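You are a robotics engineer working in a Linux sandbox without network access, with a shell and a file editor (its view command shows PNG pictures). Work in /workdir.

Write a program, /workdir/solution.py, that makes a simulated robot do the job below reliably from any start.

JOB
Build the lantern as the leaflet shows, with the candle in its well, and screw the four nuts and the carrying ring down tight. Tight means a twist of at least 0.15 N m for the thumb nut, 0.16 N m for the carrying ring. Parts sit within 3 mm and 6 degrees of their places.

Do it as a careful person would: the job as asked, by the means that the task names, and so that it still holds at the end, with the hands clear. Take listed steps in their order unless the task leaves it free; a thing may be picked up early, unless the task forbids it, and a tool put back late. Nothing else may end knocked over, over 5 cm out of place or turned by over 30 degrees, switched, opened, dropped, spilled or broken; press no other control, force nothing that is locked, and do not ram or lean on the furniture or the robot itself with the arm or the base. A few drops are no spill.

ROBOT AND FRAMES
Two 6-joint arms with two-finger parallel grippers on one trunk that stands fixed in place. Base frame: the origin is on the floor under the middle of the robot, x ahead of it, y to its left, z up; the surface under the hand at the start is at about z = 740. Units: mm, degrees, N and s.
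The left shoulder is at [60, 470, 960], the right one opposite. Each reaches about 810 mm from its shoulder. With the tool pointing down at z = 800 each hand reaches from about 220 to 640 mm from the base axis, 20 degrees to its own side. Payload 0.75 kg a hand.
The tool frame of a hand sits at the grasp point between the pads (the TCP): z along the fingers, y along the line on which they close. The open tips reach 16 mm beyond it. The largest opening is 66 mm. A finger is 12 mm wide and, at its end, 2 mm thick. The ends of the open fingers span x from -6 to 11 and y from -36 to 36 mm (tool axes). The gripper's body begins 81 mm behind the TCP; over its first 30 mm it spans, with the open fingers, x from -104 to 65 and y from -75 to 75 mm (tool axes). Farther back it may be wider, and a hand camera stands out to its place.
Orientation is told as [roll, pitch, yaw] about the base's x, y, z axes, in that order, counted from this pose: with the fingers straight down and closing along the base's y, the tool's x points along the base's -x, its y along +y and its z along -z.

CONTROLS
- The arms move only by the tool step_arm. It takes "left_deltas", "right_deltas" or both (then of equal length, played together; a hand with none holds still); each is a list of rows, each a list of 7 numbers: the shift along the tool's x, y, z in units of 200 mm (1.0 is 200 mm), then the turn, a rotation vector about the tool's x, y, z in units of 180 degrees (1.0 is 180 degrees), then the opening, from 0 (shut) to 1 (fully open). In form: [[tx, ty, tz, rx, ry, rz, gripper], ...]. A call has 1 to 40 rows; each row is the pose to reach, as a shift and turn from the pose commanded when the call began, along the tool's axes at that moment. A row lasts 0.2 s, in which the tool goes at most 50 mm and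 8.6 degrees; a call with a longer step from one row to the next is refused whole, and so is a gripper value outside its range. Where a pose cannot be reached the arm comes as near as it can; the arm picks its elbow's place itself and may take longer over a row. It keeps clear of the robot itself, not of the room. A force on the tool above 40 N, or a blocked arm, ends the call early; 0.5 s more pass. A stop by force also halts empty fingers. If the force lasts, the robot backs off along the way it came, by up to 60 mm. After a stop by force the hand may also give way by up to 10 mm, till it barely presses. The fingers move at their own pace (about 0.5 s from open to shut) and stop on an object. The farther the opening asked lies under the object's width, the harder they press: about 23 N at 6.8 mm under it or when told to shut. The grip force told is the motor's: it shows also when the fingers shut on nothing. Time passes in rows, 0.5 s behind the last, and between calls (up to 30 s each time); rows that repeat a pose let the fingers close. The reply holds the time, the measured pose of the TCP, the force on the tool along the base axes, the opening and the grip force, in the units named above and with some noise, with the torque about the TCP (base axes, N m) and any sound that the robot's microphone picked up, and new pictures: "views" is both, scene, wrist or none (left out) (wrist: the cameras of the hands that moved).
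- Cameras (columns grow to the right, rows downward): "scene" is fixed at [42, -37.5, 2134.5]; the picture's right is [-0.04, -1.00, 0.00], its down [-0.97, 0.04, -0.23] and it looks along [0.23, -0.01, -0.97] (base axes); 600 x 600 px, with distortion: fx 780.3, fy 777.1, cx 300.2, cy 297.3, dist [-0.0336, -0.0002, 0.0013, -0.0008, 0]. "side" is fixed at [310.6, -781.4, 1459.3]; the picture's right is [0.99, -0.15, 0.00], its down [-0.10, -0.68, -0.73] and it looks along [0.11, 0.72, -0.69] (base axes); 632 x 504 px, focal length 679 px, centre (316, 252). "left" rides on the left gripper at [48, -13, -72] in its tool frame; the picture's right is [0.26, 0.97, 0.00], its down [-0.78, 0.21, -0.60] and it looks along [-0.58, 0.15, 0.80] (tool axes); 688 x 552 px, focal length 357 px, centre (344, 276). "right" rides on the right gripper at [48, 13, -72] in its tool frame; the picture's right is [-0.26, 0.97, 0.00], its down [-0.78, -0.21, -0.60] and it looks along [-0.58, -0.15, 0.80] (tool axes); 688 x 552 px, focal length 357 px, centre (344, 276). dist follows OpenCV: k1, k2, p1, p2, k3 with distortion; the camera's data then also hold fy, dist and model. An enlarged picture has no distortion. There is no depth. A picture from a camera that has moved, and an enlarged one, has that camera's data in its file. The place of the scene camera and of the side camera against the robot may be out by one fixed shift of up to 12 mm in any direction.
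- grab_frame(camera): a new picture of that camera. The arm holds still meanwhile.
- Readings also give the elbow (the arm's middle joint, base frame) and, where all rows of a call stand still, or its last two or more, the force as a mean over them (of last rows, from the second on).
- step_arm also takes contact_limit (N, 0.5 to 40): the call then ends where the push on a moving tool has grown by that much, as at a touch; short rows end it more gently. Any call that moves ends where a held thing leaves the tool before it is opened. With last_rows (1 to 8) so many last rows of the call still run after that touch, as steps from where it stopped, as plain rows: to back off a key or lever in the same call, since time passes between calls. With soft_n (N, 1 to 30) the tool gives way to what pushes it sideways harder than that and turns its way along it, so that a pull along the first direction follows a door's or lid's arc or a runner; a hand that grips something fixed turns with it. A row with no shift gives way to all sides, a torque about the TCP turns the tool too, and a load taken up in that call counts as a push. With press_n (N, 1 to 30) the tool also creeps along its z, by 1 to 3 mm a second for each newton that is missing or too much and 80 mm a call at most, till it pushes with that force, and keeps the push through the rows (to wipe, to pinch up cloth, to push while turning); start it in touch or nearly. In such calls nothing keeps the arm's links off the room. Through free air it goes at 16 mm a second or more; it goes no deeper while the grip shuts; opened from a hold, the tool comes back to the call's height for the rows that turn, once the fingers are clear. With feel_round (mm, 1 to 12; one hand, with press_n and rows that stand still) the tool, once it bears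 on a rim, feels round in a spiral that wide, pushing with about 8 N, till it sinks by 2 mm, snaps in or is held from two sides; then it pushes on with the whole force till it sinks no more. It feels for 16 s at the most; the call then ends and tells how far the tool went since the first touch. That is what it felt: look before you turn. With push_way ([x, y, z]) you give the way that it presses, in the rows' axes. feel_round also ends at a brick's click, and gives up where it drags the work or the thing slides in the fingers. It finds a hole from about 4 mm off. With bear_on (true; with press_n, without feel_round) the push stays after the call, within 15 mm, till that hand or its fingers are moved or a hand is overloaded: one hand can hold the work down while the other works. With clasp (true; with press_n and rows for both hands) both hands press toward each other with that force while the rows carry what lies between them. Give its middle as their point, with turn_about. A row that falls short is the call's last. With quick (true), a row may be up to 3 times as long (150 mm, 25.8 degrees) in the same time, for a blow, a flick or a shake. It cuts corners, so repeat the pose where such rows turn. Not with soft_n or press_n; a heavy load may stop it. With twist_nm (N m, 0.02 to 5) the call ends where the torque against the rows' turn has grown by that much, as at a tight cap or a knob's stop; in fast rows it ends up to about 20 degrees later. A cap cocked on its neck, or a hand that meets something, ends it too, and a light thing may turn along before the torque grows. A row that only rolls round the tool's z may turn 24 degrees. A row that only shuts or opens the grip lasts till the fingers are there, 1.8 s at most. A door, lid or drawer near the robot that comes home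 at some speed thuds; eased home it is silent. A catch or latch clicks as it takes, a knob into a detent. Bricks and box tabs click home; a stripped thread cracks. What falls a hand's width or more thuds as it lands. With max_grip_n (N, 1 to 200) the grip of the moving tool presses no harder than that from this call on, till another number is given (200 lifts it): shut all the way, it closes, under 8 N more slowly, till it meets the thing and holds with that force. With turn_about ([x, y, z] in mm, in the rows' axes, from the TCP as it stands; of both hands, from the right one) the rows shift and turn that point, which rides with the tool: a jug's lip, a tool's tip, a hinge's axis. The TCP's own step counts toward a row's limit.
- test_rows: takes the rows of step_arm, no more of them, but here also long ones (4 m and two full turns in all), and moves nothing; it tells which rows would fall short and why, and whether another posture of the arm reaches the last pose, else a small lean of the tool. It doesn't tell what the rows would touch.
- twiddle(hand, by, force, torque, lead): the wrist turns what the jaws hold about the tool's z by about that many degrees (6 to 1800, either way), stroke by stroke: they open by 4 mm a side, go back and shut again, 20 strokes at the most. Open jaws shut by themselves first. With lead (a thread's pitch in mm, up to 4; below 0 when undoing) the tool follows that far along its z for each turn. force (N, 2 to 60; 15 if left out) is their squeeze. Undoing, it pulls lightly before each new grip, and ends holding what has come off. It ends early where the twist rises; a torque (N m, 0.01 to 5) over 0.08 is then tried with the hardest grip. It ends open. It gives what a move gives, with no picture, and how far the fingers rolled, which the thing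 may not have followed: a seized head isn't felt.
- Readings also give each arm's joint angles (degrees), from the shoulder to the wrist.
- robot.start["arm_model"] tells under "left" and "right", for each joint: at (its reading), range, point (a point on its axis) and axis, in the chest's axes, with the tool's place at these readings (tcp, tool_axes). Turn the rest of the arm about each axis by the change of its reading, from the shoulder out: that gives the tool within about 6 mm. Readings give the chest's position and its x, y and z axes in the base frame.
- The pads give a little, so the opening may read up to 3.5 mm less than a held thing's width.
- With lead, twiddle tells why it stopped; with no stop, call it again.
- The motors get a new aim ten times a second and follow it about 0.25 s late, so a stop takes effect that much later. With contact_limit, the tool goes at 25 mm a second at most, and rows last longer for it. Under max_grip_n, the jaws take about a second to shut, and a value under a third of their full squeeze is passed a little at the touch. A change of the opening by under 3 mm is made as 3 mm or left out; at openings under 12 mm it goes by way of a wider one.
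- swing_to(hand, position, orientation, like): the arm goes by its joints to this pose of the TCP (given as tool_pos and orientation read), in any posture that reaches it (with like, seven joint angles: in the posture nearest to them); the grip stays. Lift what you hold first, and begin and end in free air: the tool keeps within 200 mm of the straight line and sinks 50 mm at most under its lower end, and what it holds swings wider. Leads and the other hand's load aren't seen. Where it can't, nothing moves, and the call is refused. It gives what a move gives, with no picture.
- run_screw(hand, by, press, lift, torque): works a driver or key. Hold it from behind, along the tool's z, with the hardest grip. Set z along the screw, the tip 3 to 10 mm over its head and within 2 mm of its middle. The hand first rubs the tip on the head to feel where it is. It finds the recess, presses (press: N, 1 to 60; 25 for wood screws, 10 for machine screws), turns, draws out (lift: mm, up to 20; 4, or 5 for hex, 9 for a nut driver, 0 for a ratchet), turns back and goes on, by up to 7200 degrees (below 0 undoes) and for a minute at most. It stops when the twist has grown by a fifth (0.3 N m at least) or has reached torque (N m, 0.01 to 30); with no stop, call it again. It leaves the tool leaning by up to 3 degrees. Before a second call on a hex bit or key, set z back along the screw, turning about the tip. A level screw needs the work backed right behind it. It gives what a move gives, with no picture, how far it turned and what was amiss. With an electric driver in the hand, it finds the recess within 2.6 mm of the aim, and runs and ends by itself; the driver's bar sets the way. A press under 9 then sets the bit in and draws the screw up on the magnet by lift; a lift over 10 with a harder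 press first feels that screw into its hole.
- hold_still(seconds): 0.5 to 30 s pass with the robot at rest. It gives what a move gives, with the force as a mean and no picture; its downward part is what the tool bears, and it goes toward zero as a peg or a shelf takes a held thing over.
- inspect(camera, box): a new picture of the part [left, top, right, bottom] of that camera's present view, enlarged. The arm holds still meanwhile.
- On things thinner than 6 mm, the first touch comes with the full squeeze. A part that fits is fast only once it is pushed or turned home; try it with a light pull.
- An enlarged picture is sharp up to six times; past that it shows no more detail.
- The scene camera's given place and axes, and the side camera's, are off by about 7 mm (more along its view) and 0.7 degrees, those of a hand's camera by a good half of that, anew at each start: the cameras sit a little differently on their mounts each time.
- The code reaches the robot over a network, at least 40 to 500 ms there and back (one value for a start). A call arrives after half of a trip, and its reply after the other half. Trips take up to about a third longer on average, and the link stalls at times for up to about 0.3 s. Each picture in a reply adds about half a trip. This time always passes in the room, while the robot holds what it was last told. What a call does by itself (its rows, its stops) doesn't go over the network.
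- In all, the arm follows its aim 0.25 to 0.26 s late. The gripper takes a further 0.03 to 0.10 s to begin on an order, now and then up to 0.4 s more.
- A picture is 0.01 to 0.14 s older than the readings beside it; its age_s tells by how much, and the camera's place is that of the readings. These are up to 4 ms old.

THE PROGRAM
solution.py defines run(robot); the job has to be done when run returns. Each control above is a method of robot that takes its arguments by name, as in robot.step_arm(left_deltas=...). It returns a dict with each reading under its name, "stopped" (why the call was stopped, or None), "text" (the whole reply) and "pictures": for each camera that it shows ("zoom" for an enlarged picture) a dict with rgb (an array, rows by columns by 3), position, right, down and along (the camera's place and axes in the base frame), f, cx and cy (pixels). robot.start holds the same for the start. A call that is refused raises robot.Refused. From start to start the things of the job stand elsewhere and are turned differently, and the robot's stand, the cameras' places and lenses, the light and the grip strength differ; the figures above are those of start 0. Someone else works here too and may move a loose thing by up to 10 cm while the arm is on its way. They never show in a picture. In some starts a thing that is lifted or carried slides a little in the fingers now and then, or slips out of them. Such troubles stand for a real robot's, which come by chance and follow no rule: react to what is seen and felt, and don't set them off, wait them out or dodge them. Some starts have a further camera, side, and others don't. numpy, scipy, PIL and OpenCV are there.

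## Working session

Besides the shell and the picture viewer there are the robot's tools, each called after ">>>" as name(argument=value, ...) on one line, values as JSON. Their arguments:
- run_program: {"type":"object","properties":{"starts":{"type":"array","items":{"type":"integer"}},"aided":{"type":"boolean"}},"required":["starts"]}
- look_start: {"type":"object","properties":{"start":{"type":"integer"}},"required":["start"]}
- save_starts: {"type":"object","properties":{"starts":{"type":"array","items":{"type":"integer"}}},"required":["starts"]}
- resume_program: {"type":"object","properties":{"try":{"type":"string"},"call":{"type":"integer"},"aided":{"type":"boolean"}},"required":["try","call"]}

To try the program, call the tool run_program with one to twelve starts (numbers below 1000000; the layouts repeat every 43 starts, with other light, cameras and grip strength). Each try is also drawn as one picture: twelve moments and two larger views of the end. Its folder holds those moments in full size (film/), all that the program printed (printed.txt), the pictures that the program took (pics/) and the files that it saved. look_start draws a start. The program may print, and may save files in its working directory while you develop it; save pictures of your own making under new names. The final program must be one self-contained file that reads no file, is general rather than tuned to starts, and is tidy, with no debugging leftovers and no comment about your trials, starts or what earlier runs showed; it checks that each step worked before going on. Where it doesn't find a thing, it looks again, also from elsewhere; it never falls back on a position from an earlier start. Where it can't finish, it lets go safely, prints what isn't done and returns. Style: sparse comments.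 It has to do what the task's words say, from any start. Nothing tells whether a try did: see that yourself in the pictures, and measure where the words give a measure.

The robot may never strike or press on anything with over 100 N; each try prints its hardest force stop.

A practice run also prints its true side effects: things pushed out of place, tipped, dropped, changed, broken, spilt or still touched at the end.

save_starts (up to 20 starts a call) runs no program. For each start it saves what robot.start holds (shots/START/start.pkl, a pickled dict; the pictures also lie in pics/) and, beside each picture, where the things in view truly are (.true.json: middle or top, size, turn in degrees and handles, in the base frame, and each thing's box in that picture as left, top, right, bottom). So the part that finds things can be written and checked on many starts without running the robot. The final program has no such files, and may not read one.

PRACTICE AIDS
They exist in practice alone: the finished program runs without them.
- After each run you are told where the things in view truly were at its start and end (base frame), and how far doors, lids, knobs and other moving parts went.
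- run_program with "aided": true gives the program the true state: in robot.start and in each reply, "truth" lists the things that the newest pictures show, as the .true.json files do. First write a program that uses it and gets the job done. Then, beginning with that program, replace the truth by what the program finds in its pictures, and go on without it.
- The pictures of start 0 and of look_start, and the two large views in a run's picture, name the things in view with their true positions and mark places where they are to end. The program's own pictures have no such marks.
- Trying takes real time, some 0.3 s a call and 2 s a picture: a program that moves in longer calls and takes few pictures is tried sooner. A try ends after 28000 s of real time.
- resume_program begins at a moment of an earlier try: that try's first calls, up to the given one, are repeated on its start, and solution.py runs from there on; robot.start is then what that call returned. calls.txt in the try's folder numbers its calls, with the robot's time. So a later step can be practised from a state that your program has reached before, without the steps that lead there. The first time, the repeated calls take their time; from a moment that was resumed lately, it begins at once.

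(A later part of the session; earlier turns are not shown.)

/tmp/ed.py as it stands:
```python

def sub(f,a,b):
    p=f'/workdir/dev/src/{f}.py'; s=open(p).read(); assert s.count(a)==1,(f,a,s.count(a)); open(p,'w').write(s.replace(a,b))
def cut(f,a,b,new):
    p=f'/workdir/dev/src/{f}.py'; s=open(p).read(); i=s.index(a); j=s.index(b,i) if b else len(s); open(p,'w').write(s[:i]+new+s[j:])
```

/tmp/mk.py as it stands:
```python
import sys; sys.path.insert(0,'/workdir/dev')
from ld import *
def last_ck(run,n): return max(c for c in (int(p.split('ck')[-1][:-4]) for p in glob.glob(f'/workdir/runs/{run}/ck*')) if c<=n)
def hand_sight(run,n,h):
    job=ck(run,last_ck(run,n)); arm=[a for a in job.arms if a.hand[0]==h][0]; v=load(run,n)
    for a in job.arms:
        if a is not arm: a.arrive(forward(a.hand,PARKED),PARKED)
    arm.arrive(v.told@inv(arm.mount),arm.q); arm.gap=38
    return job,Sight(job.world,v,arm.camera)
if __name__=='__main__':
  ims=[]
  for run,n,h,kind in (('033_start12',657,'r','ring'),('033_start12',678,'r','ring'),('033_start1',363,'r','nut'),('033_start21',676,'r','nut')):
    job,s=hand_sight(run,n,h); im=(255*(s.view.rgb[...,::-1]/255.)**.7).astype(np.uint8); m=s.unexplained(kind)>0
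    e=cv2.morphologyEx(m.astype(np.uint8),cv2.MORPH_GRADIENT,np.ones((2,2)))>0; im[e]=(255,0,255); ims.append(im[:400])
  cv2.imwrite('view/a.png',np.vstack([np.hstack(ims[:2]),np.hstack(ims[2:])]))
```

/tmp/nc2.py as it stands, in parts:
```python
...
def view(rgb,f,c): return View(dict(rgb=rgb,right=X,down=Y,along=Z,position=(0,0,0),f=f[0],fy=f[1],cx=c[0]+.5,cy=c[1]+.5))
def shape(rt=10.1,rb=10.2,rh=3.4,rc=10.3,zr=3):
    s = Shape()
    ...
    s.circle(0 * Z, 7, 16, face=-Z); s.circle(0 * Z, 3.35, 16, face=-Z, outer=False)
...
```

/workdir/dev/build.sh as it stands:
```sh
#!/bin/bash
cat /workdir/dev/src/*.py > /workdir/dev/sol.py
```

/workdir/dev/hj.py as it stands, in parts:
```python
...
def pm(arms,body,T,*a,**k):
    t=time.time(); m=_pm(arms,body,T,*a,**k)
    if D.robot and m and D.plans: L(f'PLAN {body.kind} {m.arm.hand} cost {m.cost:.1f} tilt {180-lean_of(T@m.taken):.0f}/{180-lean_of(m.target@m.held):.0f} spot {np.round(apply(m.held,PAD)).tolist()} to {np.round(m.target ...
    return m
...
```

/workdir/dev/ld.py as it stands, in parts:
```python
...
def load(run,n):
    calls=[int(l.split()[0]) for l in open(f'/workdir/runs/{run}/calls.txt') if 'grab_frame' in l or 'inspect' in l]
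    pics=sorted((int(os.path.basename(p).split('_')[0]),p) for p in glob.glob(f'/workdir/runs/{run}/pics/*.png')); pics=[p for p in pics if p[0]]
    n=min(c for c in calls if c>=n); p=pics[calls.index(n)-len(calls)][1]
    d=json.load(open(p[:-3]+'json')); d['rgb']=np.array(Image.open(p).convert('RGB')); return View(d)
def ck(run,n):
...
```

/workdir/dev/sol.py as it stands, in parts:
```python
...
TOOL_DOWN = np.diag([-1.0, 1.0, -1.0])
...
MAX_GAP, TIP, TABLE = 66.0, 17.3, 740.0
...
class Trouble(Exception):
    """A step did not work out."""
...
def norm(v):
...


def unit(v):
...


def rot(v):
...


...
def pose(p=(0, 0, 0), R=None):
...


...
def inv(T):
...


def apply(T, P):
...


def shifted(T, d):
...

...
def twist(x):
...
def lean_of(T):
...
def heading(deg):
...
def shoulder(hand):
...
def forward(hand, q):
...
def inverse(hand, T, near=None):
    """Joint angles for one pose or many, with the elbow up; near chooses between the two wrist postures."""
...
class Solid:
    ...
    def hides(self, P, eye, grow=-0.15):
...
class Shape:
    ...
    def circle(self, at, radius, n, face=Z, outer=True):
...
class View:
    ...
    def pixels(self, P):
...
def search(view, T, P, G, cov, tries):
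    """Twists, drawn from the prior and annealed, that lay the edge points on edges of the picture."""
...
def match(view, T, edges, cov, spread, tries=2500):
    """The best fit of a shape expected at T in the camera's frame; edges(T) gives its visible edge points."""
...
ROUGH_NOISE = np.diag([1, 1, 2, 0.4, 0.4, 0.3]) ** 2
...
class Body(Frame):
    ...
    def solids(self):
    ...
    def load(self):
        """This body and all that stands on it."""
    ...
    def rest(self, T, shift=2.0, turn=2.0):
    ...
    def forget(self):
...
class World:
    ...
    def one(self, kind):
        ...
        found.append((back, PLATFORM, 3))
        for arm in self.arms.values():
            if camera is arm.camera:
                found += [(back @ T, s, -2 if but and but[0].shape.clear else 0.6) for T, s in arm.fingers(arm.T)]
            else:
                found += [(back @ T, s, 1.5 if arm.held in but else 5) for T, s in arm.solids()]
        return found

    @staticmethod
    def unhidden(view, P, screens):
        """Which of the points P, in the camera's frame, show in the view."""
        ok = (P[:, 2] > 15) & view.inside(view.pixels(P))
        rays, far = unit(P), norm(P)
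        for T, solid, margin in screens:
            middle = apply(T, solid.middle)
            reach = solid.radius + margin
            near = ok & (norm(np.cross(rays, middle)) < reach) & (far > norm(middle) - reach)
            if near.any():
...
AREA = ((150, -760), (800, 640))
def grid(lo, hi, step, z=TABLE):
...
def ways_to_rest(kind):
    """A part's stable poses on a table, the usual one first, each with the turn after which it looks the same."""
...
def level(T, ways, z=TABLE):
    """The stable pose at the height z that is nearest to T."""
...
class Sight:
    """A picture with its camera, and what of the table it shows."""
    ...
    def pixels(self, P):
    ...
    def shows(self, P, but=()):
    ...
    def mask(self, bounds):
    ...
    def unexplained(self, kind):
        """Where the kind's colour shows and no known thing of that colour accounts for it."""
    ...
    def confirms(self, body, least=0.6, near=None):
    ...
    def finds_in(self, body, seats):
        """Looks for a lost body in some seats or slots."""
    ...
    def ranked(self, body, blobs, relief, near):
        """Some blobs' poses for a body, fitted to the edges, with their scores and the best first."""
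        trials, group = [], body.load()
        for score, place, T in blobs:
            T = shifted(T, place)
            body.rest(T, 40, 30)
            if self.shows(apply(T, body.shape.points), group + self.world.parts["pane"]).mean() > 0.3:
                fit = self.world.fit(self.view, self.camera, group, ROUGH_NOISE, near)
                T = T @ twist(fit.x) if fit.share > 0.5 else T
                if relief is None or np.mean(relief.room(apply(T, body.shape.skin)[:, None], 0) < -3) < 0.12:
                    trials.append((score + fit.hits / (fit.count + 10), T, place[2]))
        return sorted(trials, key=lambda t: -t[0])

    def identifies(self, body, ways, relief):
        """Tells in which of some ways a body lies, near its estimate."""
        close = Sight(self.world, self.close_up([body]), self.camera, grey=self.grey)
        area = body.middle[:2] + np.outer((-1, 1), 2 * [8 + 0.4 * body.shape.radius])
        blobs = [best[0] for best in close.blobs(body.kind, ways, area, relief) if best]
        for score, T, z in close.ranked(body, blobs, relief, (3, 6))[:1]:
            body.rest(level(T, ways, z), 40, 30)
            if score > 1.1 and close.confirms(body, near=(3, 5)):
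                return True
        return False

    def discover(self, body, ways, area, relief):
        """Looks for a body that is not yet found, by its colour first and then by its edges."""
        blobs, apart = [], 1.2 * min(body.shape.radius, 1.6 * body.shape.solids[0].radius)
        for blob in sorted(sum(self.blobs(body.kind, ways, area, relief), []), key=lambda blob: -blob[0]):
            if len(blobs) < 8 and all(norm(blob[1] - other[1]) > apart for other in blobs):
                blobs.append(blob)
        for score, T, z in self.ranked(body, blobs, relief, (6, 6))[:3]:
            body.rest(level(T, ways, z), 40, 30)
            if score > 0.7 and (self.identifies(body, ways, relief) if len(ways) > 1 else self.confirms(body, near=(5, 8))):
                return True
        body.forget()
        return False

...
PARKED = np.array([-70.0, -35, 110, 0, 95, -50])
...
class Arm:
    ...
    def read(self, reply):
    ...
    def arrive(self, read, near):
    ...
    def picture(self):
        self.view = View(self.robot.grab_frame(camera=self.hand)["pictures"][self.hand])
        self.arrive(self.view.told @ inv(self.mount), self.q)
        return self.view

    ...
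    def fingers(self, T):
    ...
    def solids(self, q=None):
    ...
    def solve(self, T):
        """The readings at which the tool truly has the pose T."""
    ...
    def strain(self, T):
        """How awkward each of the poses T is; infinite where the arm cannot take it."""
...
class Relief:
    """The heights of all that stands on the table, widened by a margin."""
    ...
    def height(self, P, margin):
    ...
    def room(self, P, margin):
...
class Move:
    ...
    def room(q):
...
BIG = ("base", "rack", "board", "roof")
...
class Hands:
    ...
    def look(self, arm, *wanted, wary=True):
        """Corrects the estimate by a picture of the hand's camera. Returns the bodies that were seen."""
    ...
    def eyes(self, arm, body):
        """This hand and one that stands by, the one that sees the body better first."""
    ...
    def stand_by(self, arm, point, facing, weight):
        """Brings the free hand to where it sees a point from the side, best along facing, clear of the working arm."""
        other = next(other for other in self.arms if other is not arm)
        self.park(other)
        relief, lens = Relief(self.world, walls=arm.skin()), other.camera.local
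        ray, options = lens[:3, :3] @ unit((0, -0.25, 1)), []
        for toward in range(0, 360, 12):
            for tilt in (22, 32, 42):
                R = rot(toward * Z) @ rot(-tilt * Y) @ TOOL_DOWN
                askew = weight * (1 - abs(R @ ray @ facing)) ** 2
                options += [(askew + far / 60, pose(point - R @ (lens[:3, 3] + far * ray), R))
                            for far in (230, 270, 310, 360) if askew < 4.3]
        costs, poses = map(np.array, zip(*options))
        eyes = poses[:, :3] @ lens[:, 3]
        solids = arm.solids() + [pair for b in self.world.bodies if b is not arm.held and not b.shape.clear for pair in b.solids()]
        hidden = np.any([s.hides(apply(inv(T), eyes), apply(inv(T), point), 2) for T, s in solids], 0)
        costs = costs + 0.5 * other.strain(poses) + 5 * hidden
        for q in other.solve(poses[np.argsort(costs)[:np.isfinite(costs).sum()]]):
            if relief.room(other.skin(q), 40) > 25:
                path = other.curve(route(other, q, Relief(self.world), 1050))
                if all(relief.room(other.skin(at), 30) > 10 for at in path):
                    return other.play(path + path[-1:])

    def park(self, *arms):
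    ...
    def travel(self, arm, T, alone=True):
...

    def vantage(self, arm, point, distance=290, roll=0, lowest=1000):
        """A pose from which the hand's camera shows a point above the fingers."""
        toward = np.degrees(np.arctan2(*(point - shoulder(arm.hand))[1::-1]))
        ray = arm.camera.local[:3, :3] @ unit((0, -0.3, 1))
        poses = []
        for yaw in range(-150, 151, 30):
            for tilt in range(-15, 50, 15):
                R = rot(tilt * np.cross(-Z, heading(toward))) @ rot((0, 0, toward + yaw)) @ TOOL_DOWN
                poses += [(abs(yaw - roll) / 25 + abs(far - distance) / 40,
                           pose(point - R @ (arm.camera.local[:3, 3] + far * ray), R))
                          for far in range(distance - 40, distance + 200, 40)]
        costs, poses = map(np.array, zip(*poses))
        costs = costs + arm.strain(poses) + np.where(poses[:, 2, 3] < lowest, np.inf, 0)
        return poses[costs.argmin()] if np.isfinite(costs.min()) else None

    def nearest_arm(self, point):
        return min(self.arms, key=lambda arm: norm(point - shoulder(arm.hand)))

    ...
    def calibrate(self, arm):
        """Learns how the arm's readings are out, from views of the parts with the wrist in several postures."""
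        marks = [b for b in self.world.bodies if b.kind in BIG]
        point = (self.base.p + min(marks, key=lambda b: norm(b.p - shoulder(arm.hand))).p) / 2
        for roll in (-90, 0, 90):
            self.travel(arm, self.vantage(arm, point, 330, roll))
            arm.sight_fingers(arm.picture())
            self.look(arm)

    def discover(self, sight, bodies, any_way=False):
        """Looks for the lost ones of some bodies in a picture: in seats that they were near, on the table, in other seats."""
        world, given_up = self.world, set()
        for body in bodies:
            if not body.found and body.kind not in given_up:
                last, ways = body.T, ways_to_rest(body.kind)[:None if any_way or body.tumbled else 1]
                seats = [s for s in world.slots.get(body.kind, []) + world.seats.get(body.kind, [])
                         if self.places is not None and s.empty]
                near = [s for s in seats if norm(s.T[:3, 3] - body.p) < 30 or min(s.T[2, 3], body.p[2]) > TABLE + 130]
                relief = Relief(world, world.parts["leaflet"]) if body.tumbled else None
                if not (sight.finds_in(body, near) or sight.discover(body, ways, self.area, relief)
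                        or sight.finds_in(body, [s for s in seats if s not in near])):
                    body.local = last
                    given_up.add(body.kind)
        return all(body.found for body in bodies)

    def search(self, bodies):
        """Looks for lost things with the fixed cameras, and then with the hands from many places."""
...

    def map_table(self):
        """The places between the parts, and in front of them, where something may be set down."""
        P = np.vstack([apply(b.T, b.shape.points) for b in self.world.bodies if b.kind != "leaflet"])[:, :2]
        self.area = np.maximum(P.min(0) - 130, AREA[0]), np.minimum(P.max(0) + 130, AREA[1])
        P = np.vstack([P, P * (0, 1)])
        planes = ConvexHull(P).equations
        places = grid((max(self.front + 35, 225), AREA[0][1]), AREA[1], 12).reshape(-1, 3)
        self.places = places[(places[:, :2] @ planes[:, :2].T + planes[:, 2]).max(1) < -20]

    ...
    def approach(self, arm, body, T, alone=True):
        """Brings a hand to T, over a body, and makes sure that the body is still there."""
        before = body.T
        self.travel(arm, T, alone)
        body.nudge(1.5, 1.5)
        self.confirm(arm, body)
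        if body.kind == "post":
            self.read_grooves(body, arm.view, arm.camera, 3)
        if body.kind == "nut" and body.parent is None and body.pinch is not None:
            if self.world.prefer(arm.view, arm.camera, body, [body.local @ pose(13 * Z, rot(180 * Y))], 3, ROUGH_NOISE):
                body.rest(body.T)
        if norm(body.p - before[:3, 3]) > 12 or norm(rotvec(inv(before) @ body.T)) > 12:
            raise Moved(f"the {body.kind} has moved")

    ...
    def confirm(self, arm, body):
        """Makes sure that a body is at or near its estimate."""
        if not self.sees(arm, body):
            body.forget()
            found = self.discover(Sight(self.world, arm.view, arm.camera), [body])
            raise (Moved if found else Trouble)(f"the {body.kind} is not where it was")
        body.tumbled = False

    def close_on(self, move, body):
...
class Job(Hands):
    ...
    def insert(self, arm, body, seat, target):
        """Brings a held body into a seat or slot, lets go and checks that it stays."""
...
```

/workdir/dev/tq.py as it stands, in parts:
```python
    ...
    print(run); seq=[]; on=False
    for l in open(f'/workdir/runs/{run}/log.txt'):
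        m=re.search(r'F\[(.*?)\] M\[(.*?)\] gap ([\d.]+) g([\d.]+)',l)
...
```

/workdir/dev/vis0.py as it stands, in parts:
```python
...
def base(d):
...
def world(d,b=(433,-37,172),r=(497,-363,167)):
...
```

```bash
cd /workdir; python3 - <<'E'
exec(open('/tmp/ed.py').read())
sub('45_find','1.2 * min(body.shape.radius, 1.6 * body.shape.solids[0].radius)','1.2 * body.shape.solids[0].radius')
E
bash dev/build.sh
cat > /tmp/idt.py <<'E'
import sys; sys.path.insert(0,'/tmp')
from mk import *
def events(run):
    L=open(f'/workdir/runs/{run}/log.txt').read().split('\n'); calls={int(l.split()[0]):l.split()[-1] for l in open(f'/workdir/runs/{run}/calls.txt')}
    on=False;n0=0
    for i,l in enumerate(L):
        m=re.match(r'\s*#(\d+)',l)
        if m: n0=int(m[1])
        on|='CHAOS' in l or 'TROUBLE' in l
        m=re.search(r'DISCOVER (nut|ring|cowl) True \[(.*?)\]',l)
        if m and on:
            n1=next((int(re.match(r'\s*#(\d+)',x)[1]) for x in L[i:] if re.match(r'\s*#(\d+)',x)),max(calls)+1)
            yield i+1,m[1],np.array(eval(m[2])),[c for c in range(n0+1,n1) if calls.get(c) in('inspect','grab_frame')],calls
def sight_for(run,pos,cs,calls):
    job=ck(run,last_ck(run,cs[0]))
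    for a in job.arms: a.arrive(forward(a.hand,PARKED),PARKED)
    best=None
    for c in cs:
        v=load(run,c); cam=min(job.cameras.values(),key=lambda k:norm(k.p-v.told[:3,3]))
        if norm(cam.p-v.told[:3,3])>60:
            arm=min(job.arms,key=lambda a:norm(shoulder(a.hand)-v.told[:3,3]))
            for arm in job.arms:
                q=inverse(arm.hand,v.told@inv(arm.mount))
                if norm(forward(arm.hand,q)[:3,3]-(v.told@inv(arm.mount))[:3,3])<1 and abs(q[2])>20 and last_hand(run,c)==arm.hand: break
            arm.arrive(v.told@inv(arm.mount),arm.q); arm.gap=38; cam=arm.camera; best=(0,v,cam,c,None); continue
        if calls[c]=='grab_frame': grey=Sight(job.world,v,cam).grey; continue
        d=norm(v.pixels(apply(inv(cam.T),pos))-(v.w/2,v.h/2))
        if best is None or d<=best[0]+5: best=(d,v,cam,c,grey)
    return job,Sight(job.world,best[1],best[2],grey=best[4]),best[3]
def last_hand(run,c):
    calls=[int(l.split()[0]) for l in open(f'/workdir/runs/{run}/calls.txt') if 'grab_frame' in l or 'inspect' in l]
    pics=sorted((int(os.path.basename(p).split('_')[0]),p) for p in glob.glob(f'/workdir/runs/{run}/pics/*.png')); pics=[p for p in pics if p[0]]
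    return pics[calls.index(c)-len(calls)][1].split('_')[-1][:-4]
_r=Sight.ranked
def rk(s,*a):
    r=_r(s,*a); D.rank=r; return r
Sight.ranked=rk
if __name__=='__main__':
  ims=[]
  for run in sys.argv[1:]:
    for line,kind,pos,cs,calls in events(run):
        job,s,c=sight_for(run,pos,cs,calls); w=job.world
        loose=[b for b in w.parts[kind] if b.seat is None]
        body=min(loose,key=lambda b:(b.found and b.parent not in w.tools,norm(b.p-pos)))
        if len(loose)>1:
            for b in loose: b.forget()
        body.forget(); relief=Relief(w,w.parts['leaflet']); ways=ways_to_rest(kind)
        body.rest(shifted(ways[0][0],pos-apply(ways[0][0],body.shape.middle))); D.fits=[]; D.rank=[]; t=time.time()
        ok=s.identifies(body,ways,relief)
        by={}
        for sc,T,z in D.rank: by.setdefault(int(round(lean_of(level(T,ways)))),round(float(sc),2))
        print(len(ims),run[4:],line,kind,pos,'zoom' if s.camera in job.cameras.values() else 'hand',ok,by,np.round(body.middle),*map(fs,D.fits),f'{time.time()-t:.1f}s',flush=True)
        im=(255*(s.view.rgb[...,::-1]/255.)**.7).astype(np.uint8); u=s.pixels(pos); r=int(s.view.f[0]*36/norm(s.camera.p-pos))
        im=cv2.warpAffine(im,np.array([[80/r,0,80-u[0]*80/r],[0,80/r,80-u[1]*80/r]]),(160,160))
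        for f in D.fits:
            for p,h in zip(f.uv,f.hit): cv2.circle(im,tuple(((p-u)*80/r+80).astype(int).tolist()),0,(0,255,0) if h else (0,0,255),-1)
        cv2.putText(im,f'{len(ims)} {"Y" if ok else "n"}{lean_of(body.T):.0f}',(2,12),0,.45,(255,255,0),1); ims.append(im)
  while len(ims)%8: ims.append(0*ims[0])
  cv2.imwrite('view/a.png',np.vstack([np.hstack(ims[k:k+8]) for k in range(0,len(ims),8)]))
E
python3 /tmp/idt.py 033_start1 033_start12 033_start21 033_start36 032_start38 2>&1 | cut -c1-170
```

```text
0 start1 374 cowl [254. 234. 748.] zoom False {} [254. 234. 748.] 0.0s
1 start1 533 nut [ 322. -137.  746.] hand False {} [ 322. -137.  746.] 0.0s
2 start1 577 nut [ 351. -195.  750.] hand False {} [ 351. -195.  750.] 0.0s
3 start1 595 nut [ 351. -193.  746.] hand False {} [ 351. -193.  746.] 0.0s
4 start1 641 nut [ 556. -329.  747.] hand False {} [ 556. -329.  747.] 0.0s
5 start1 677 nut [ 384. -102.  747.] zoom False {} [ 384. -102.  747.] 0.0s
6 start1 798 nut [ 379. -104.  750.] hand False {} [ 379. -104.  750.] 0.0s
7 start1 817 nut [382. -97. 750.] hand False {0: 1.08, 90: 0.93, 180: 0.91} [ 380. -104.  746.] 1.7s
8 start1 840 nut [ 381. -104.  746.] hand False {} [ 381. -104.  746.] 0.0s
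9 start1 985 ring [ 223. -140.  749.] zoom True {104: 1.11, 0: 0.78} [ 223. -141.  749.] ring:0.79/127 7.5s
10 start12 309 cowl [241. 111. 748.] zoom False {} [241. 111. 748.] 0.0s
11 start12 424 nut [ 268. -138.  746.] hand False {} [ 268. -138.  746.] 0.0s
12 start12 451 nut [ 229. -140.  746.] zoom False {} [ 229. -140.  746.] 0.0s
13 start12 515 nut [523. -18. 750.] hand False {} [523. -18. 750.] 0.0s
14 start12 531 nut [525. -17. 746.] hand False {} [525. -17. 746.] 0.0s
15 start12 565 nut [452. -35. 746.] hand False {} [452. -35. 746.] 0.0s
16 start12 714 ring [ 270. -132.  748.] hand True {104: 1.37, 0: 0.91} [ 258. -130.  748.] ring:0.86/122 4.2s
17 start12 729 ring [ 261. -119.  748.] hand False {104: 0.89, 0: 0.84} [ 263. -134.  748.] 2.3s
18 start12 744 ring [379. -55. 762.] hand False {0: 0.83, 104: 0.55} [376. -72. 785.] 3.2s
19 start12 756 ring [ 359. -109.  762.] hand True {0: 1.19, 104: 0.62} [ 364. -119.  785.] ring:0.72/94 3.3s
20 start12 781 ring [313.  10. 748.] hand False {} [330.  22. 771.] 0.5s
21 start12 793 ring [ 176. -239.  885.] hand False {0: 1.11, 104: 0.73} [ 178. -250.  886.] ring:0.54/79! 4.6s
22 start12 797 ring [164. -20. 748.] hand False {104: 0.92, 0: 0.88} [153. -38. 872.] 5.4s
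23 start21 305 cowl [353. 329. 748.] zoom False {} [353. 329. 748.] 0.0s
24 start21 403 nut [622.  88. 746.] hand False {} [622.  88. 746.] 0.0s
25 start21 437 nut [ 385. -157.  746.] hand False {} [ 385. -157.  746.] 0.0s
26 start21 488 nut [501. -26. 750.] zoom False {} [501. -26. 750.] 0.0s
27 start21 501 nut [501. -27. 750.] zoom False {} [501. -27. 750.] 0.0s
28 start21 506 nut [503. -30. 746.] hand False {} [503. -30. 746.] 0.0s
29 start21 687 nut [482.  92. 746.] hand False {} [482.  92. 746.] 0.0s
30 start21 791 nut [296. -87. 749.] hand False {} [296. -87. 749.] 0.0s
31 start21 814 nut [295. -87. 750.] hand False {} [295. -87. 750.] 0.0s
32 start21 841 nut [296. -87. 746.] hand False {} [296. -87. 746.] 0.0s
33 start21 975 ring [306.  95. 762.] hand False {0: 0.86, 104: 0.56} [298.  97. 762.] 2.3s
34 start21 1003 ring [310.  94. 762.] hand False {0: 0.83} [319.  93. 762.] 2.1s
35 start21 1031 ring [300.  95. 762.] hand False {0: 0.81} [297.  97. 762.] 1.9s
36 start21 1055 ring [160.  25. 748.] hand False {104: 0.52, 0: 0.5} [147.  34. 872.] 4.6s
37 start36 286 cowl [288. 251. 748.] zoom False {} [288. 251. 748.] 0.0s
38 start36 293 cowl [288. 251. 748.] zoom False {} [288. 251. 748.] 0.0s
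39 start36 300 cowl [288. 251. 748.] zoom False {} [288. 251. 748.] 0.0s
40 start36 307 cowl [287. 252. 748.] zoom False {} [287. 252. 748.] 0.0s
41 start36 445 nut [367.  21. 897.] hand False {} [367.  21. 897.] 0.0s
42 start36 785 nut [365.  22. 897.] hand False {} [365.  22. 897.] 0.0s
43 start36 808 nut [ 476. -133.  746.] zoom False {} [ 476. -133.  746.] 0.0s
44 start36 879 nut [455. -38. 747.] hand False {} [455. -38. 747.] 0.0s
45 start36 903 nut [430.  26. 746.] zoom False {} [430.  26. 746.] 0.0s
46 start36 1149 nut [453. -33. 763.] hand False {} [453. -33. 763.] 0.0s
47 start36 1153 nut [457. -49. 752.] hand True {0: 1.43, 90: 1.11, 180: 1.06} [454. -42. 746.] nut:0.96/56 3.3s
48 start36 1186 nut [455. -40. 753.] hand False {} [455. -40. 753.] 0.0s
49 start38 811 nut [ 370. -236.  746.] zoom False {90: 0.72} [ 369. -230.  750.] 0.2s
50 start38 1334 nut [ 368. -231.  747.] zoom False {} [ 368. -231.  747.] 0.0s
51 start38 1827 nut [ 423. -477.  750.] hand False {90: 0.91, 180: 0.5} [ 439. -488.  750.] 2.3s
52 start38 1913 nut [ 438. -486.  750.] hand False {} [ 438. -486.  750.] 0.0s
```

```bash
cd /workdir; python3 - <<'E'
exec(open('/tmp/ed.py').read())
sub('45_find','''        blobs = [best[0] for best in close.blobs''','''        body.forget()
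        blobs = [best[0] for best in close.blobs''')
E
bash dev/build.sh; python3 /tmp/idt.py 033_start1 033_start12 033_start21 033_start36 032_start38 2>&1 | cut -c1-170
```

```text
0 start1 374 cowl [254. 234. 748.] zoom True {0: 1.79, 180: 1.75} [254. 234. 748.] cowl:0.98/60 0.3s
1 start1 533 nut [ 322. -137.  746.] hand True {0: 1.63, 180: 1.46, 90: 1.4} [ 324. -139.  747.] nut:0.88/60 2.0s
2 start1 577 nut [ 351. -195.  750.] hand False {180: 0.82, 90: 0.76} [ 348. -196.  746.] 0.9s
3 start1 595 nut [ 351. -193.  746.] hand True {0: 1.74, 180: 1.56, 90: 1.46} [ 350. -194.  746.] nut:0.91/56 2.0s
4 start1 641 nut [ 556. -329.  747.] hand True {0: 1.79, 180: 1.58, 90: 1.57} [ 554. -329.  747.] nut:0.93/57 1.8s
5 start1 677 nut [ 384. -102.  747.] zoom False {} [ 379. -107.  750.] 0.1s
6 start1 798 nut [ 379. -104.  750.] hand True {0: 1.71, 90: 1.52, 180: 1.47} [ 381. -104.  746.] nut:0.96/50 1.8s
7 start1 817 nut [382. -97. 750.] hand True {0: 1.63, 90: 1.44, 180: 1.43} [ 380. -104.  746.] nut:0.93/27 1.3s
8 start1 840 nut [ 381. -104.  746.] hand False {90: 1.45} [ 379. -106.  750.] nut:0.42/72! 2.0s
9 start1 985 ring [ 223. -140.  749.] zoom True {104: 1.55, 0: 1.05} [ 223. -140.  749.] ring:0.66/127 6.5s
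10 start12 309 cowl [241. 111. 748.] zoom True {0: 1.81, 180: 1.76} [241. 111. 748.] cowl:1.00/57 0.3s
11 start12 424 nut [ 268. -138.  746.] hand True {0: 1.51, 90: 1.47, 180: 1.25} [ 269. -141.  747.] nut:1.00/34 1.6s
12 start12 451 nut [ 229. -140.  746.] zoom True {0: 1.37, 180: 1.23, 90: 1.15} [ 229. -139.  747.] nut:0.85/34 2.6s
13 start12 515 nut [523. -18. 750.] hand True {0: 1.76, 90: 1.63, 180: 1.55} [524. -19. 746.] nut:0.96/56 1.9s
14 start12 531 nut [525. -17. 746.] hand True {0: 1.76, 90: 1.55, 180: 1.45} [523. -19. 746.] nut:0.96/57 2.0s
15 start12 565 nut [452. -35. 746.] hand True {0: 1.76, 90: 1.56, 180: 1.51} [451. -35. 746.] nut:0.98/49 1.9s
16 start12 714 ring [ 270. -132.  748.] hand True {104: 1.36, 0: 1.0} [ 258. -130.  748.] ring:0.86/122 3.9s
17 start12 729 ring [ 261. -119.  748.] hand False {104: 0.93, 0: 0.9} [ 263. -135.  748.] 2.8s
18 start12 744 ring [379. -55. 762.] hand False {0: 1.03, 104: 0.6} [384. -40. 770.] 3.5s
19 start12 756 ring [ 359. -109.  762.] hand False {0: 1.15, 104: 0.71} [ 368. -111.  785.] ring:0.56/89! 3.6s
20 start12 781 ring [313.  10. 748.] hand False {0: 0.63} [330.  27. 762.] 2.2s
21 start12 793 ring [ 176. -239.  885.] hand False {0: 1.04, 104: 0.65} [ 178. -245.  886.] 4.3s
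22 start12 797 ring [164. -20. 748.] hand False {104: 0.86, 0: 0.84} [153. -38. 872.] 5.1s
23 start21 305 cowl [353. 329. 748.] zoom True {0: 1.85} [353. 329. 748.] cowl:1.00/63 0.3s
24 start21 403 nut [622.  88. 746.] hand True {0: 1.8, 180: 1.62, 90: 1.6} [623.  88. 746.] nut:0.98/61 1.9s
25 start21 437 nut [ 385. -157.  746.] hand True {0: 1.77, 90: 1.4} [ 384. -157.  746.] nut:0.89/54 2.1s
26 start21 488 nut [501. -26. 750.] zoom True {0: 1.76, 90: 1.56, 180: 1.38} [502. -30. 746.] nut:0.92/61 3.2s
27 start21 501 nut [501. -27. 750.] zoom True {90: 1.49, 180: 1.43} [501. -26. 750.] nut:0.65/77 3.2s
28 start21 506 nut [503. -30. 746.] hand True {0: 1.57, 180: 1.42, 90: 1.3} [502. -29. 747.] nut:0.80/49 3.4s
29 start21 687 nut [482.  92. 746.] hand True {0: 1.76, 180: 1.67, 90: 1.48} [481.  92. 746.] nut:0.95/56 2.2s
30 start21 791 nut [296. -87. 749.] hand True {0: 1.74, 90: 1.52, 180: 1.47} [295. -87. 746.] nut:0.95/56 2.7s
31 start21 814 nut [295. -87. 750.] hand True {0: 1.56, 90: 1.44, 180: 1.29} [295. -87. 746.] nut:0.96/53 2.7s
32 start21 841 nut [296. -87. 746.] hand True {0: 1.79, 90: 1.57, 180: 1.55} [296. -87. 746.] nut:0.95/57 2.1s
33 start21 975 ring [306.  95. 762.] hand False {0: 0.94} [299.  95. 762.] 3.2s
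34 start21 1003 ring [310.  94. 762.] hand False {0: 0.85} [300.  94. 762.] 2.4s
35 start21 1031 ring [300.  95. 762.] hand False {0: 0.89} [304.  95. 762.] 2.8s
36 start21 1055 ring [160.  25. 748.] hand False {104: 0.4, 0: 0.33} [142.  42. 872.] 4.1s
37 start36 286 cowl [288. 251. 748.] zoom True {0: 1.82} [287. 251. 748.] cowl:0.98/61 0.3s
38 start36 293 cowl [288. 251. 748.] zoom True {0: 1.8} [287. 251. 748.] cowl:0.98/61 0.3s
39 start36 300 cowl [288. 251. 748.] zoom True {0: 1.8} [287. 251. 748.] cowl:0.98/61 0.3s
40 start36 307 cowl [287. 252. 748.] zoom True {0: 1.8} [287. 251. 748.] cowl:0.98/61 0.3s
41 start36 445 nut [367.  21. 897.] hand False {90: 1.06, 0: 0.77, 180: 0.68} [368.  22. 896.] 1.6s
42 start36 785 nut [365.  22. 897.] hand False {90: 1.01, 0: 0.79, 180: 0.65} [365.  25. 896.] 1.8s
43 start36 808 nut [ 476. -133.  746.] zoom False {90: 1.35} [ 476. -133.  750.] nut:0.46/39! 3.0s
44 start36 879 nut [455. -38. 747.] hand False {} [455. -38. 747.] 0.0s
45 start36 903 nut [430.  26. 746.] zoom False {90: 1.34} [432.  28. 750.] nut:0.36/39! 3.2s
46 start36 1149 nut [453. -33. 763.] hand True {0: 1.79, 90: 1.52, 180: 1.44} [455. -41. 747.] nut:0.98/57 2.2s
47 start36 1153 nut [457. -49. 752.] hand True {0: 1.8, 90: 1.38, 180: 1.28} [454. -42. 746.] nut:0.96/56 3.5s
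48 start36 1186 nut [455. -40. 753.] hand True {0: 1.79, 90: 1.56, 180: 1.5} [454. -41. 747.] nut:1.00/56 2.4s
49 start38 811 nut [ 370. -236.  746.] zoom True {180: 1.76, 0: 1.59, 90: 1.52} [ 369. -235.  747.] nut:0.97/77 3.3s
50 start38 1334 nut [ 368. -231.  747.] zoom True {180: 1.75, 0: 1.58, 90: 1.49} [ 368. -234.  747.] nut:0.97/77 3.3s
51 start38 1827 nut [ 423. -477.  750.] hand False {90: 0.95, 180: 0.49} [ 440. -488.  750.] 1.9s
52 start38 1913 nut [ 438. -486.  750.] hand False {90: 0.81, 0: 0.47} [ 438. -487.  750.] 2.1s
```

View /workdir/view/a.png

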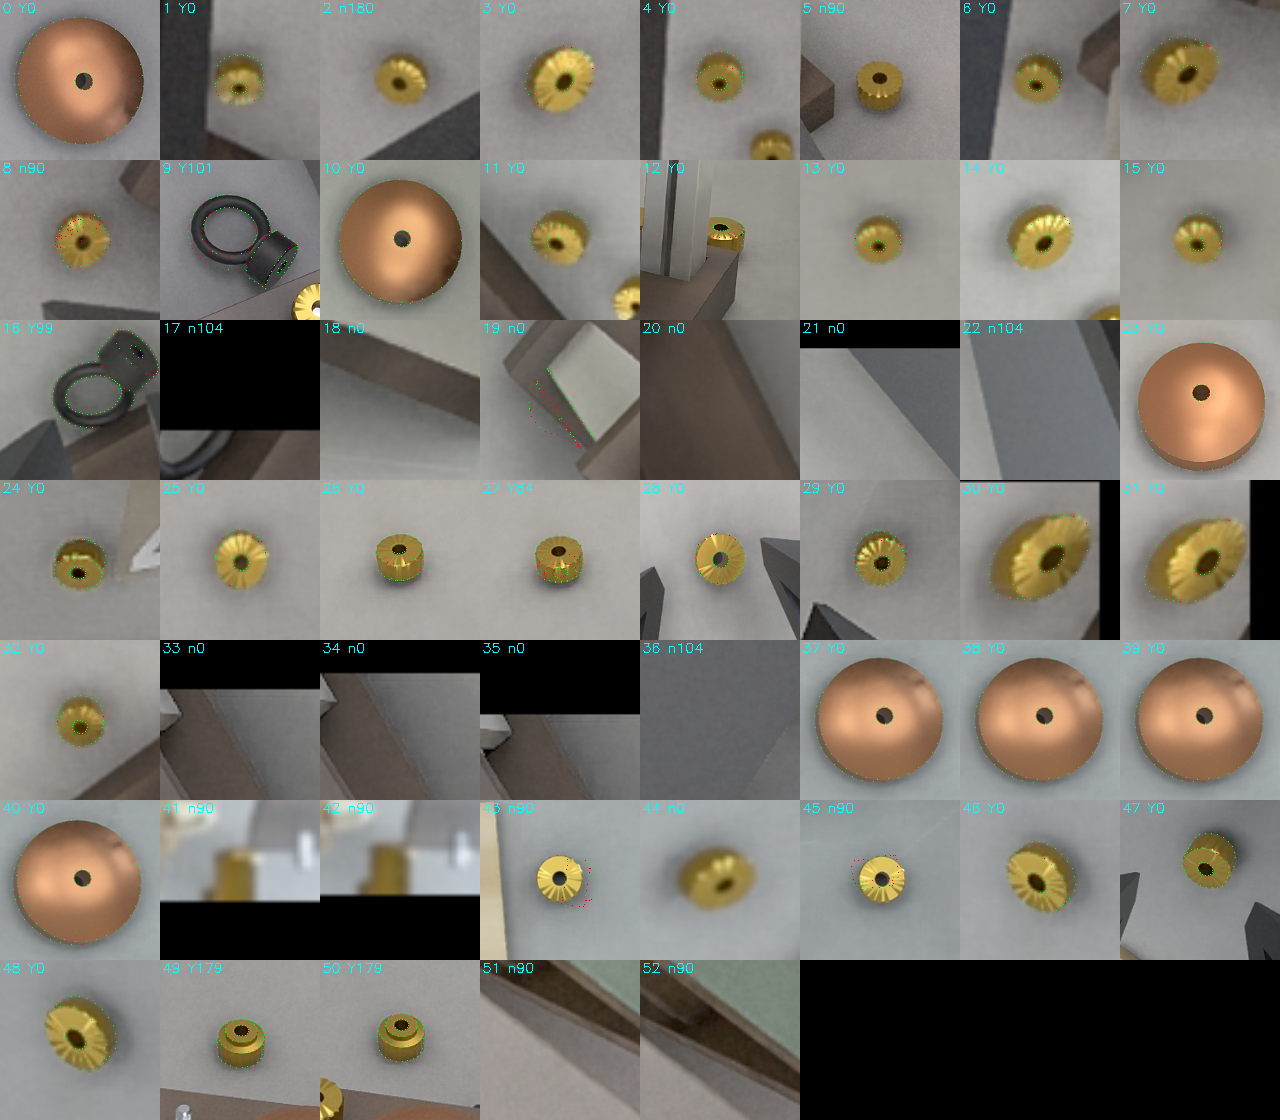

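```bash
cd /workdir; python3 - <<'E'
exec(open('/tmp/ed.py').read())
cut('45_find','''            T = shifted(T, place)
            body.rest(T, 40, 30)''','''        return sorted(trials''','''            T = shifted(T, place)
            body.rest(T, 40, 30)
            buried = relief and np.mean(relief.room(apply(T, body.shape.skin)[:, None], 0) < -3) > 0.12
            if not buried and self.shows(apply(T, body.shape.points), group + self.world.parts["pane"]).mean() > 0.3:
                fit = self.world.fit(self.view, self.camera, group, ROUGH_NOISE, near)
                trials.append((score + fit.hits / (fit.count + 10), T @ twist(fit.x) if fit.share > 0.5 else T, place[2]))
''')
E
bash dev/build.sh; python3 /tmp/idt.py 033_start1 033_start12 033_start21 033_start36 032_start38 2>&1 | cut -c1-170 | grep -E "^(2|5|8|9|16|27|43|44|45|17|19|41) "
```

```text
2 start1 577 nut [ 351. -195.  750.] hand False {180: 0.82, 90: 0.76} [ 348. -196.  746.] 0.9s
5 start1 677 nut [ 384. -102.  747.] zoom False {} [ 379. -107.  750.] 0.1s
8 start1 840 nut [ 381. -104.  746.] hand True {0: 1.79, 180: 1.61, 90: 1.45} [ 380. -104.  746.] nut:0.95/55 2.0s
9 start1 985 ring [ 223. -140.  749.] zoom True {104: 1.59, 0: 1.09} [ 223. -140.  748.] ring:0.65/127 6.5s
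16 start12 714 ring [ 270. -132.  748.] hand True {104: 1.39, 0: 1.0} [ 258. -130.  748.] ring:0.86/122 3.7s
17 start12 729 ring [ 261. -119.  748.] hand False {104: 0.99, 0: 0.96} [ 263. -134.  748.] 2.9s
19 start12 756 ring [ 359. -109.  762.] hand True {0: 1.27, 104: 0.59} [ 366. -116.  776.] ring:0.72/98 0.9s
27 start21 501 nut [501. -27. 750.] zoom True {0: 1.73, 90: 1.55, 180: 1.39} [502. -30. 746.] nut:0.90/61 2.8s
41 start36 445 nut [367.  21. 897.] hand False {90: 0.94, 0: 0.88, 180: 0.69} [367.  23. 896.] 1.6s
43 start36 808 nut [ 476. -133.  746.] zoom True {0: 1.64, 180: 1.49, 90: 1.36} [ 475. -133.  746.] nut:0.88/40 2.9s
44 start36 879 nut [455. -38. 747.] hand False {} [455. -38. 747.] 0.0s
45 start36 903 nut [430.  26. 746.] zoom True {0: 1.66, 180: 1.52, 90: 1.34} [430.  26. 746.] nut:0.88/43 3.2s
```

```bash
cd /workdir; cat > /tmp/id2.py <<'E'
import sys; sys.path.insert(0,'/tmp')
from idt import *
ims=[]
for run,ln in (('033_start1',577),('033_start1',677),('033_start36',879)):
    for line,kind,pos,cs,calls in events(run):
        if line!=ln: continue
        job,s,c=sight_for(run,pos,cs,calls); w=job.world
        for b in w.parts[kind]:
            if b.seat is None: b.forget()
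        u=s.pixels(pos).astype(int); print(run,c,u,s.grey,s.tones[u[1]-6:u[1]+7:6,u[0]-6:u[0]+7:6].reshape(-1,3),s.shows(pos[None]),s.unexplained('nut')[u[1],u[0]],s.mask(COLOURS['nut'])[u[1],u[0]])
        im=s.view.rgb[...,::-1].copy(); im[s.unexplained('nut')>0]=(255,0,255); ims.append(cv2.resize(im,(500,400)))
cv2.imwrite('view/a.png',np.hstack(ims))
E
python3 /tmp/id2.py
```

```text
033_start1 361 [230 212] [130.74 125.74 122.61] [[-0.49  0.84  0.2 ]
 [ 0.1   0.93  0.15]
 [-0.53  1.23  0.22]
 [-0.35  1.27  0.22]
 [-0.9   1.61  0.29]
 [-0.07  1.27  0.21]
 [-0.33  0.89  0.19]
 [-0.44  1.17  0.23]
 [-0.33  1.24  0.22]] [False] 0.0 1.0
033_start1 444 [317 253] [131.2  125.18 121.55] [[-1.16  1.47  0.29]
 [-2.03  2.37  0.5 ]
 [-0.56  1.16  0.23]
 [-2.26  2.03  0.69]
 [-2.41  2.23  0.56]
 [-1.43  1.68  0.38]
 [-0.38  1.28  0.24]
 [-0.35  1.16  0.21]
 [-0.33  1.21  0.24]] [False] 0.0 0.0
033_start36 844 [614 230] [136.25 141.75 143.49] [[-0.78  1.2   0.25]
 [-0.21  1.12  0.19]
 [-0.28  1.02  0.2 ]
 [-0.21  1.11  0.22]
 [-0.4   1.24  0.23]
 [-0.38  1.19  0.23]
 [-0.34  1.12  0.23]
 [-0.38  1.15  0.23]
 [-0.32  0.66  0.18]] [False] 0.0 1.0
```

View /workdir/view/a.png

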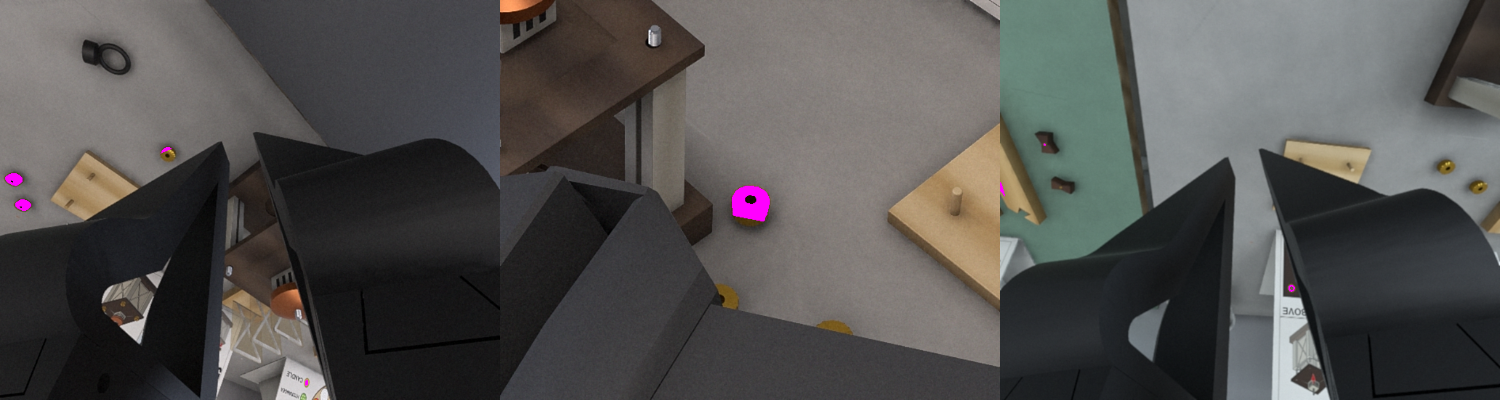

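```bash
cd /workdir; python3 - <<'E'
exec(open('/tmp/ed.py').read())
sub('45_find','''            if score > 1.1 and close.confirms(body, near=(3, 5)):
                return True
        return False
''','''            if score > 1.1 and close.confirms(body, near=(3, 5)):
                body.rest(level(body.T, ways, z))
                return True
        body.forget()
        return False
''')
sub('40_world','''    @staticmethod
    def unhidden(''','''    def obstructed(self, point, eyes, but, arm=None):
        """How much stands between a point and each of these places of a camera: from 0 to 2."""
        solids = [pair for b in self.bodies if b is not but and not b.shape.clear for pair in b.solids()]
        solids += arm.solids() if arm else []
        return sum(np.any([0 * eyes[:, 0]] + [s.hides(apply(inv(T), eyes), apply(inv(T), point), margin) for T, s in solids], 0)
                   for margin in (1, 7))

    @staticmethod
    def unhidden(''')
cut('70_hands','''        eyes = poses[:, :3] @ lens[:, 3]''','''        for q in other.solve(poses''','''        costs = costs + 0.5 * other.strain(poses) + 3 * self.world.obstructed(point, poses[:, :3] @ lens[:, 3], arm.held, arm)
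''')
cut('70_hands','''    def vantage(self''','''    def nearest_arm''','''    def peer(self, arm, point, distance=290, roll=0, body=None):
        """Brings a hand to where its camera shows a point above the fingers. Tells whether there is such a pose."""
        toward, lens = np.degrees(np.arctan2(*(point - shoulder(arm.hand))[1::-1])), arm.camera.local
        ray, options = lens[:3, :3] @ unit((0, -0.3, 1)), []
        for yaw in range(-150, 151, 30):
            for tilt in range(-15, 50, 15):
                R = rot(tilt * np.cross(-Z, heading(toward))) @ rot((0, 0, toward + yaw)) @ TOOL_DOWN
                options += [(abs(yaw - roll) / 25 + abs(far - distance) / 40, pose(point - R @ (lens[:3, 3] + far * ray), R))
                            for far in range(distance - 40, distance + 200, 40)]
        costs, poses = map(np.array, zip(*options))
        costs = costs + arm.strain(poses) + np.where(poses[:, 2, 3] < 1000, np.inf, 0)
        if body:
            costs += 5 * self.world.obstructed(point, poses[:, :3] @ lens[:, 3], body)
        if np.isfinite(costs.min()):
            arm.opening = MAX_GAP
            self.travel(arm, poses[costs.argmin()])
        return np.isfinite(costs.min())

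''')
sub('70_hands','''            self.travel(arm, self.vantage(arm, point, 330, roll))
''','''            self.peer(arm, point, 330, roll)
''')
cut('70_hands','''    def discover(self, sight''','''    def map_table''','''    def discover(self, sight, bodies):
        """Looks for the lost ones of some bodies in a picture: in seats that they were near, on the table, in other seats."""
        world, given_up = self.world, set()
        for body in bodies:
            if not body.found and body.kind not in given_up:
                body.tumbled = any(b.tumbled for b in world.parts[body.kind] if b.seat is None)
                last, ways, areas, relief = body.T, ways_to_rest(body.kind)[:1], [self.area], None
                if body.tumbled:
                    ways, relief = ways_to_rest(body.kind), Relief(world, world.parts["leaflet"])
                    areas.insert(0, np.clip(body.p[:2] + np.outer((-1, 1), (90, 90)), *self.area))
                seats = [s for s in world.slots.get(body.kind, []) + world.seats.get(body.kind, [])
                         if self.places is not None and s.empty]
                near = [s for s in seats if norm(s.T[:3, 3] - body.p) < 30 or min(s.T[2, 3], body.p[2]) > TABLE + 130]
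                if not (sight.finds_in(body, near) or any(sight.discover(body, ways, area, relief) for area in areas)
                        or sight.finds_in(body, [s for s in seats if s not in near])):
                    body.local = last
                    given_up.add(body.kind)
        return all(body.found for body in bodies)

    def hand_sight(self, arm):
        if self.base.found:
            self.look(arm)
        return Sight(self.world, arm.view if self.base.found else arm.picture(), arm.camera)

    def sights(self, body):
        """Pictures that may show a lost body: of the fixed cameras, of where it was, and of all the table."""
        last = body.middle
        for name in self.cameras:
            self.park(*self.arms)
            yield self.sight(name)
        points = sorted(grid((240, -520), (660, 460), 190).reshape(-1, 3), key=lambda point: norm(point - last))
        points = sorted(points[:6], key=lambda p: p[1]) + sorted(points[6:], key=lambda p: p[1])
        if self.places is not None:
            below = np.r_[last[:2], Relief(self.world).height(last, 0) + 10]
            for arm, roll in product(self.arms, (0, 150)):
                if self.peer(arm, below, roll=roll):
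                    yield self.hand_sight(arm)
        for roll in (0, 120):
            for point in points:
                if self.peer(self.nearest_arm(point), point, roll=roll):
                    yield self.hand_sight(self.nearest_arm(point))
            body.tumbled = body.kind not in BIG

    def examine(self, body):
        """Makes sure from near by that a body has been found, and how it lies."""
        seen, ways = body.T, ways_to_rest(body.kind)
        for arm, roll in product(sorted(self.arms, key=lambda arm: norm(body.p - shoulder(arm.hand))), (0, 150)):
            body.rest(seen)
            if self.peer(arm, body.middle, 220, roll, body):
                if self.hand_sight(arm).identifies(body, ways, Relief(self.world, [body, self.world.one("leaflet")])):
                    return True
        body.forget()
        return False

    def search(self, bodies):
        """Looks for lost things until all are found."""
        lost = [body for body in bodies if not body.found]
        for sight in self.sights(lost[0]) if lost else ():
            before = [body.T for body in lost]
            self.discover(sight, lost)
            for body, T in zip(lost, before):
                if body.found and body.tumbled and body.parent is None and not self.examine(body):
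                    body.local = T
            lost = [body for body in lost if not body.found]
            if not lost:
                return
        if lost:
            raise Trouble(f"the {lost[0].kind} was not found")

''')
sub('70_hands','''np.maximum(P.min(0) - 130, AREA[0])''','''np.maximum(P.min(0) - 130, (max(self.front - 10, 172), AREA[0][1]))''')
sub('70_hands','''is not where it was")
        body.tumbled = False
''','''is not where it was")
''')
sub('70_hands','''body.parent is None and body.pinch is not None:''','''body.parent is None and body.tumbled:''')
E
grep -n "vantage\|any_way\|tumbled" dev/src/*.py dev/*.py | grep -v "^dev/sol.py"; cat /tmp/fl2.py
```

```text
dev/src/40_world.py:91:        self.found, self.tumbled, self.ferried, self.seat, self.pinch = False, False, 0, None, None
dev/src/70_hands.py:132:                body.tumbled = any(b.tumbled for b in world.parts[body.kind] if b.seat is None)
dev/src/70_hands.py:134:                if body.tumbled:
dev/src/70_hands.py:168:            body.tumbled = body.kind not in BIG
dev/src/70_hands.py:188:                if body.found and body.tumbled and body.parent is None and not self.examine(body):
dev/src/70_hands.py:232:        if body.kind == "nut" and body.parent is None and body.tumbled:
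dev/src/70_hands.py:259:        body.pinch, body.tumbled = move.held, True
import sys; sys.path.insert(0,'/workdir/dev')
from ld import *
def chain_(job,b,tag):
    o=[tag]; t=time.time()
    job.search=lambda *a,**k:None
    job.reach_for=lambda move,body:o.append(f'[{move.arm.hand[0]} c{move.cost:.0f} {180-lean_of(body.T@move.taken):.0f}/{180-lean_of(move.target@move.held):.0f} camz {(body.T@move.taken)[2,0]:.1f} {np.round(apply(move.held,PAD)).tolist()} -> {np.round(move.target[:3,3]).tolist()} lean {lean_of(move.target):.0f}]')
    job.close_on=job.lift=lambda *a:None
    job.set_down=lambda arm,body,T: body.rest(level(T,ways_to_rest(body.kind)))
    job.insert=lambda arm,body,slot,T: body.put(inv(slot.parent.T)@T,slot.parent,np.ones(6))
    b.ferried=0
    try:
      for k in range(6):
        seats=[s for s in job.seats[b.kind] if s.body is None]
        moves=[job.can_take(b,b.T,None,s) for s in seats]; moves=[(m,s) for m,s in zip(moves,seats) if m]
        if not moves: job.ferry(b); continue
        m,s=min(moves,key=lambda x:x[0].cost)
        if m.cost>13 and job.ferry(b,s,m.cost-5): continue
        o.append(f'SEAT c{m.cost:.0f} {180-lean_of(b.T@m.taken):.0f}/{180-lean_of(m.target@m.held):.0f} camz {(m.target@m.held)[2,0]:.1f}'); break
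    except Trouble as e: o.append(repr(e))
    print(*o,f'{time.time()-t:.0f}s',flush=True)
if __name__=='__main__':
    job=ck('032_start38',1213)
    b=[n for n in job.world.parts['nut'] if n.seat is None][0]
    print(b.p,lean_of(b.T),job.base.p)
    chain_(job,b,'real')
    r=np.random.default_rng(1); W=ways_to_rest('nut')
    for k in range(14):
        while 1:
            p=np.array([r.uniform(215,480),r.uniform(-300,250),TABLE])
            if Relief(job.world,[b]).height(p,13)<TABLE+1: break
        w=1+k%2; b.rest(flat(*p,r.uniform(0,360))@W[w][0]); chain_(job,b,f'{np.round(p[:2])} {"inv" if w==1 else "side"}')
    roof=job.world.one('roof')
    for k in range(8):
        p=apply(roof.T@flat(0,0,0,90*k),(50,r.uniform(-20,20),8)); w=1+k//4
        b.rest(flat(*p,r.uniform(0,360))@W[w][0]); chain_(job,b,f'roof {np.round(p[:2])} {"inv" if w==1 else "side"}')
```

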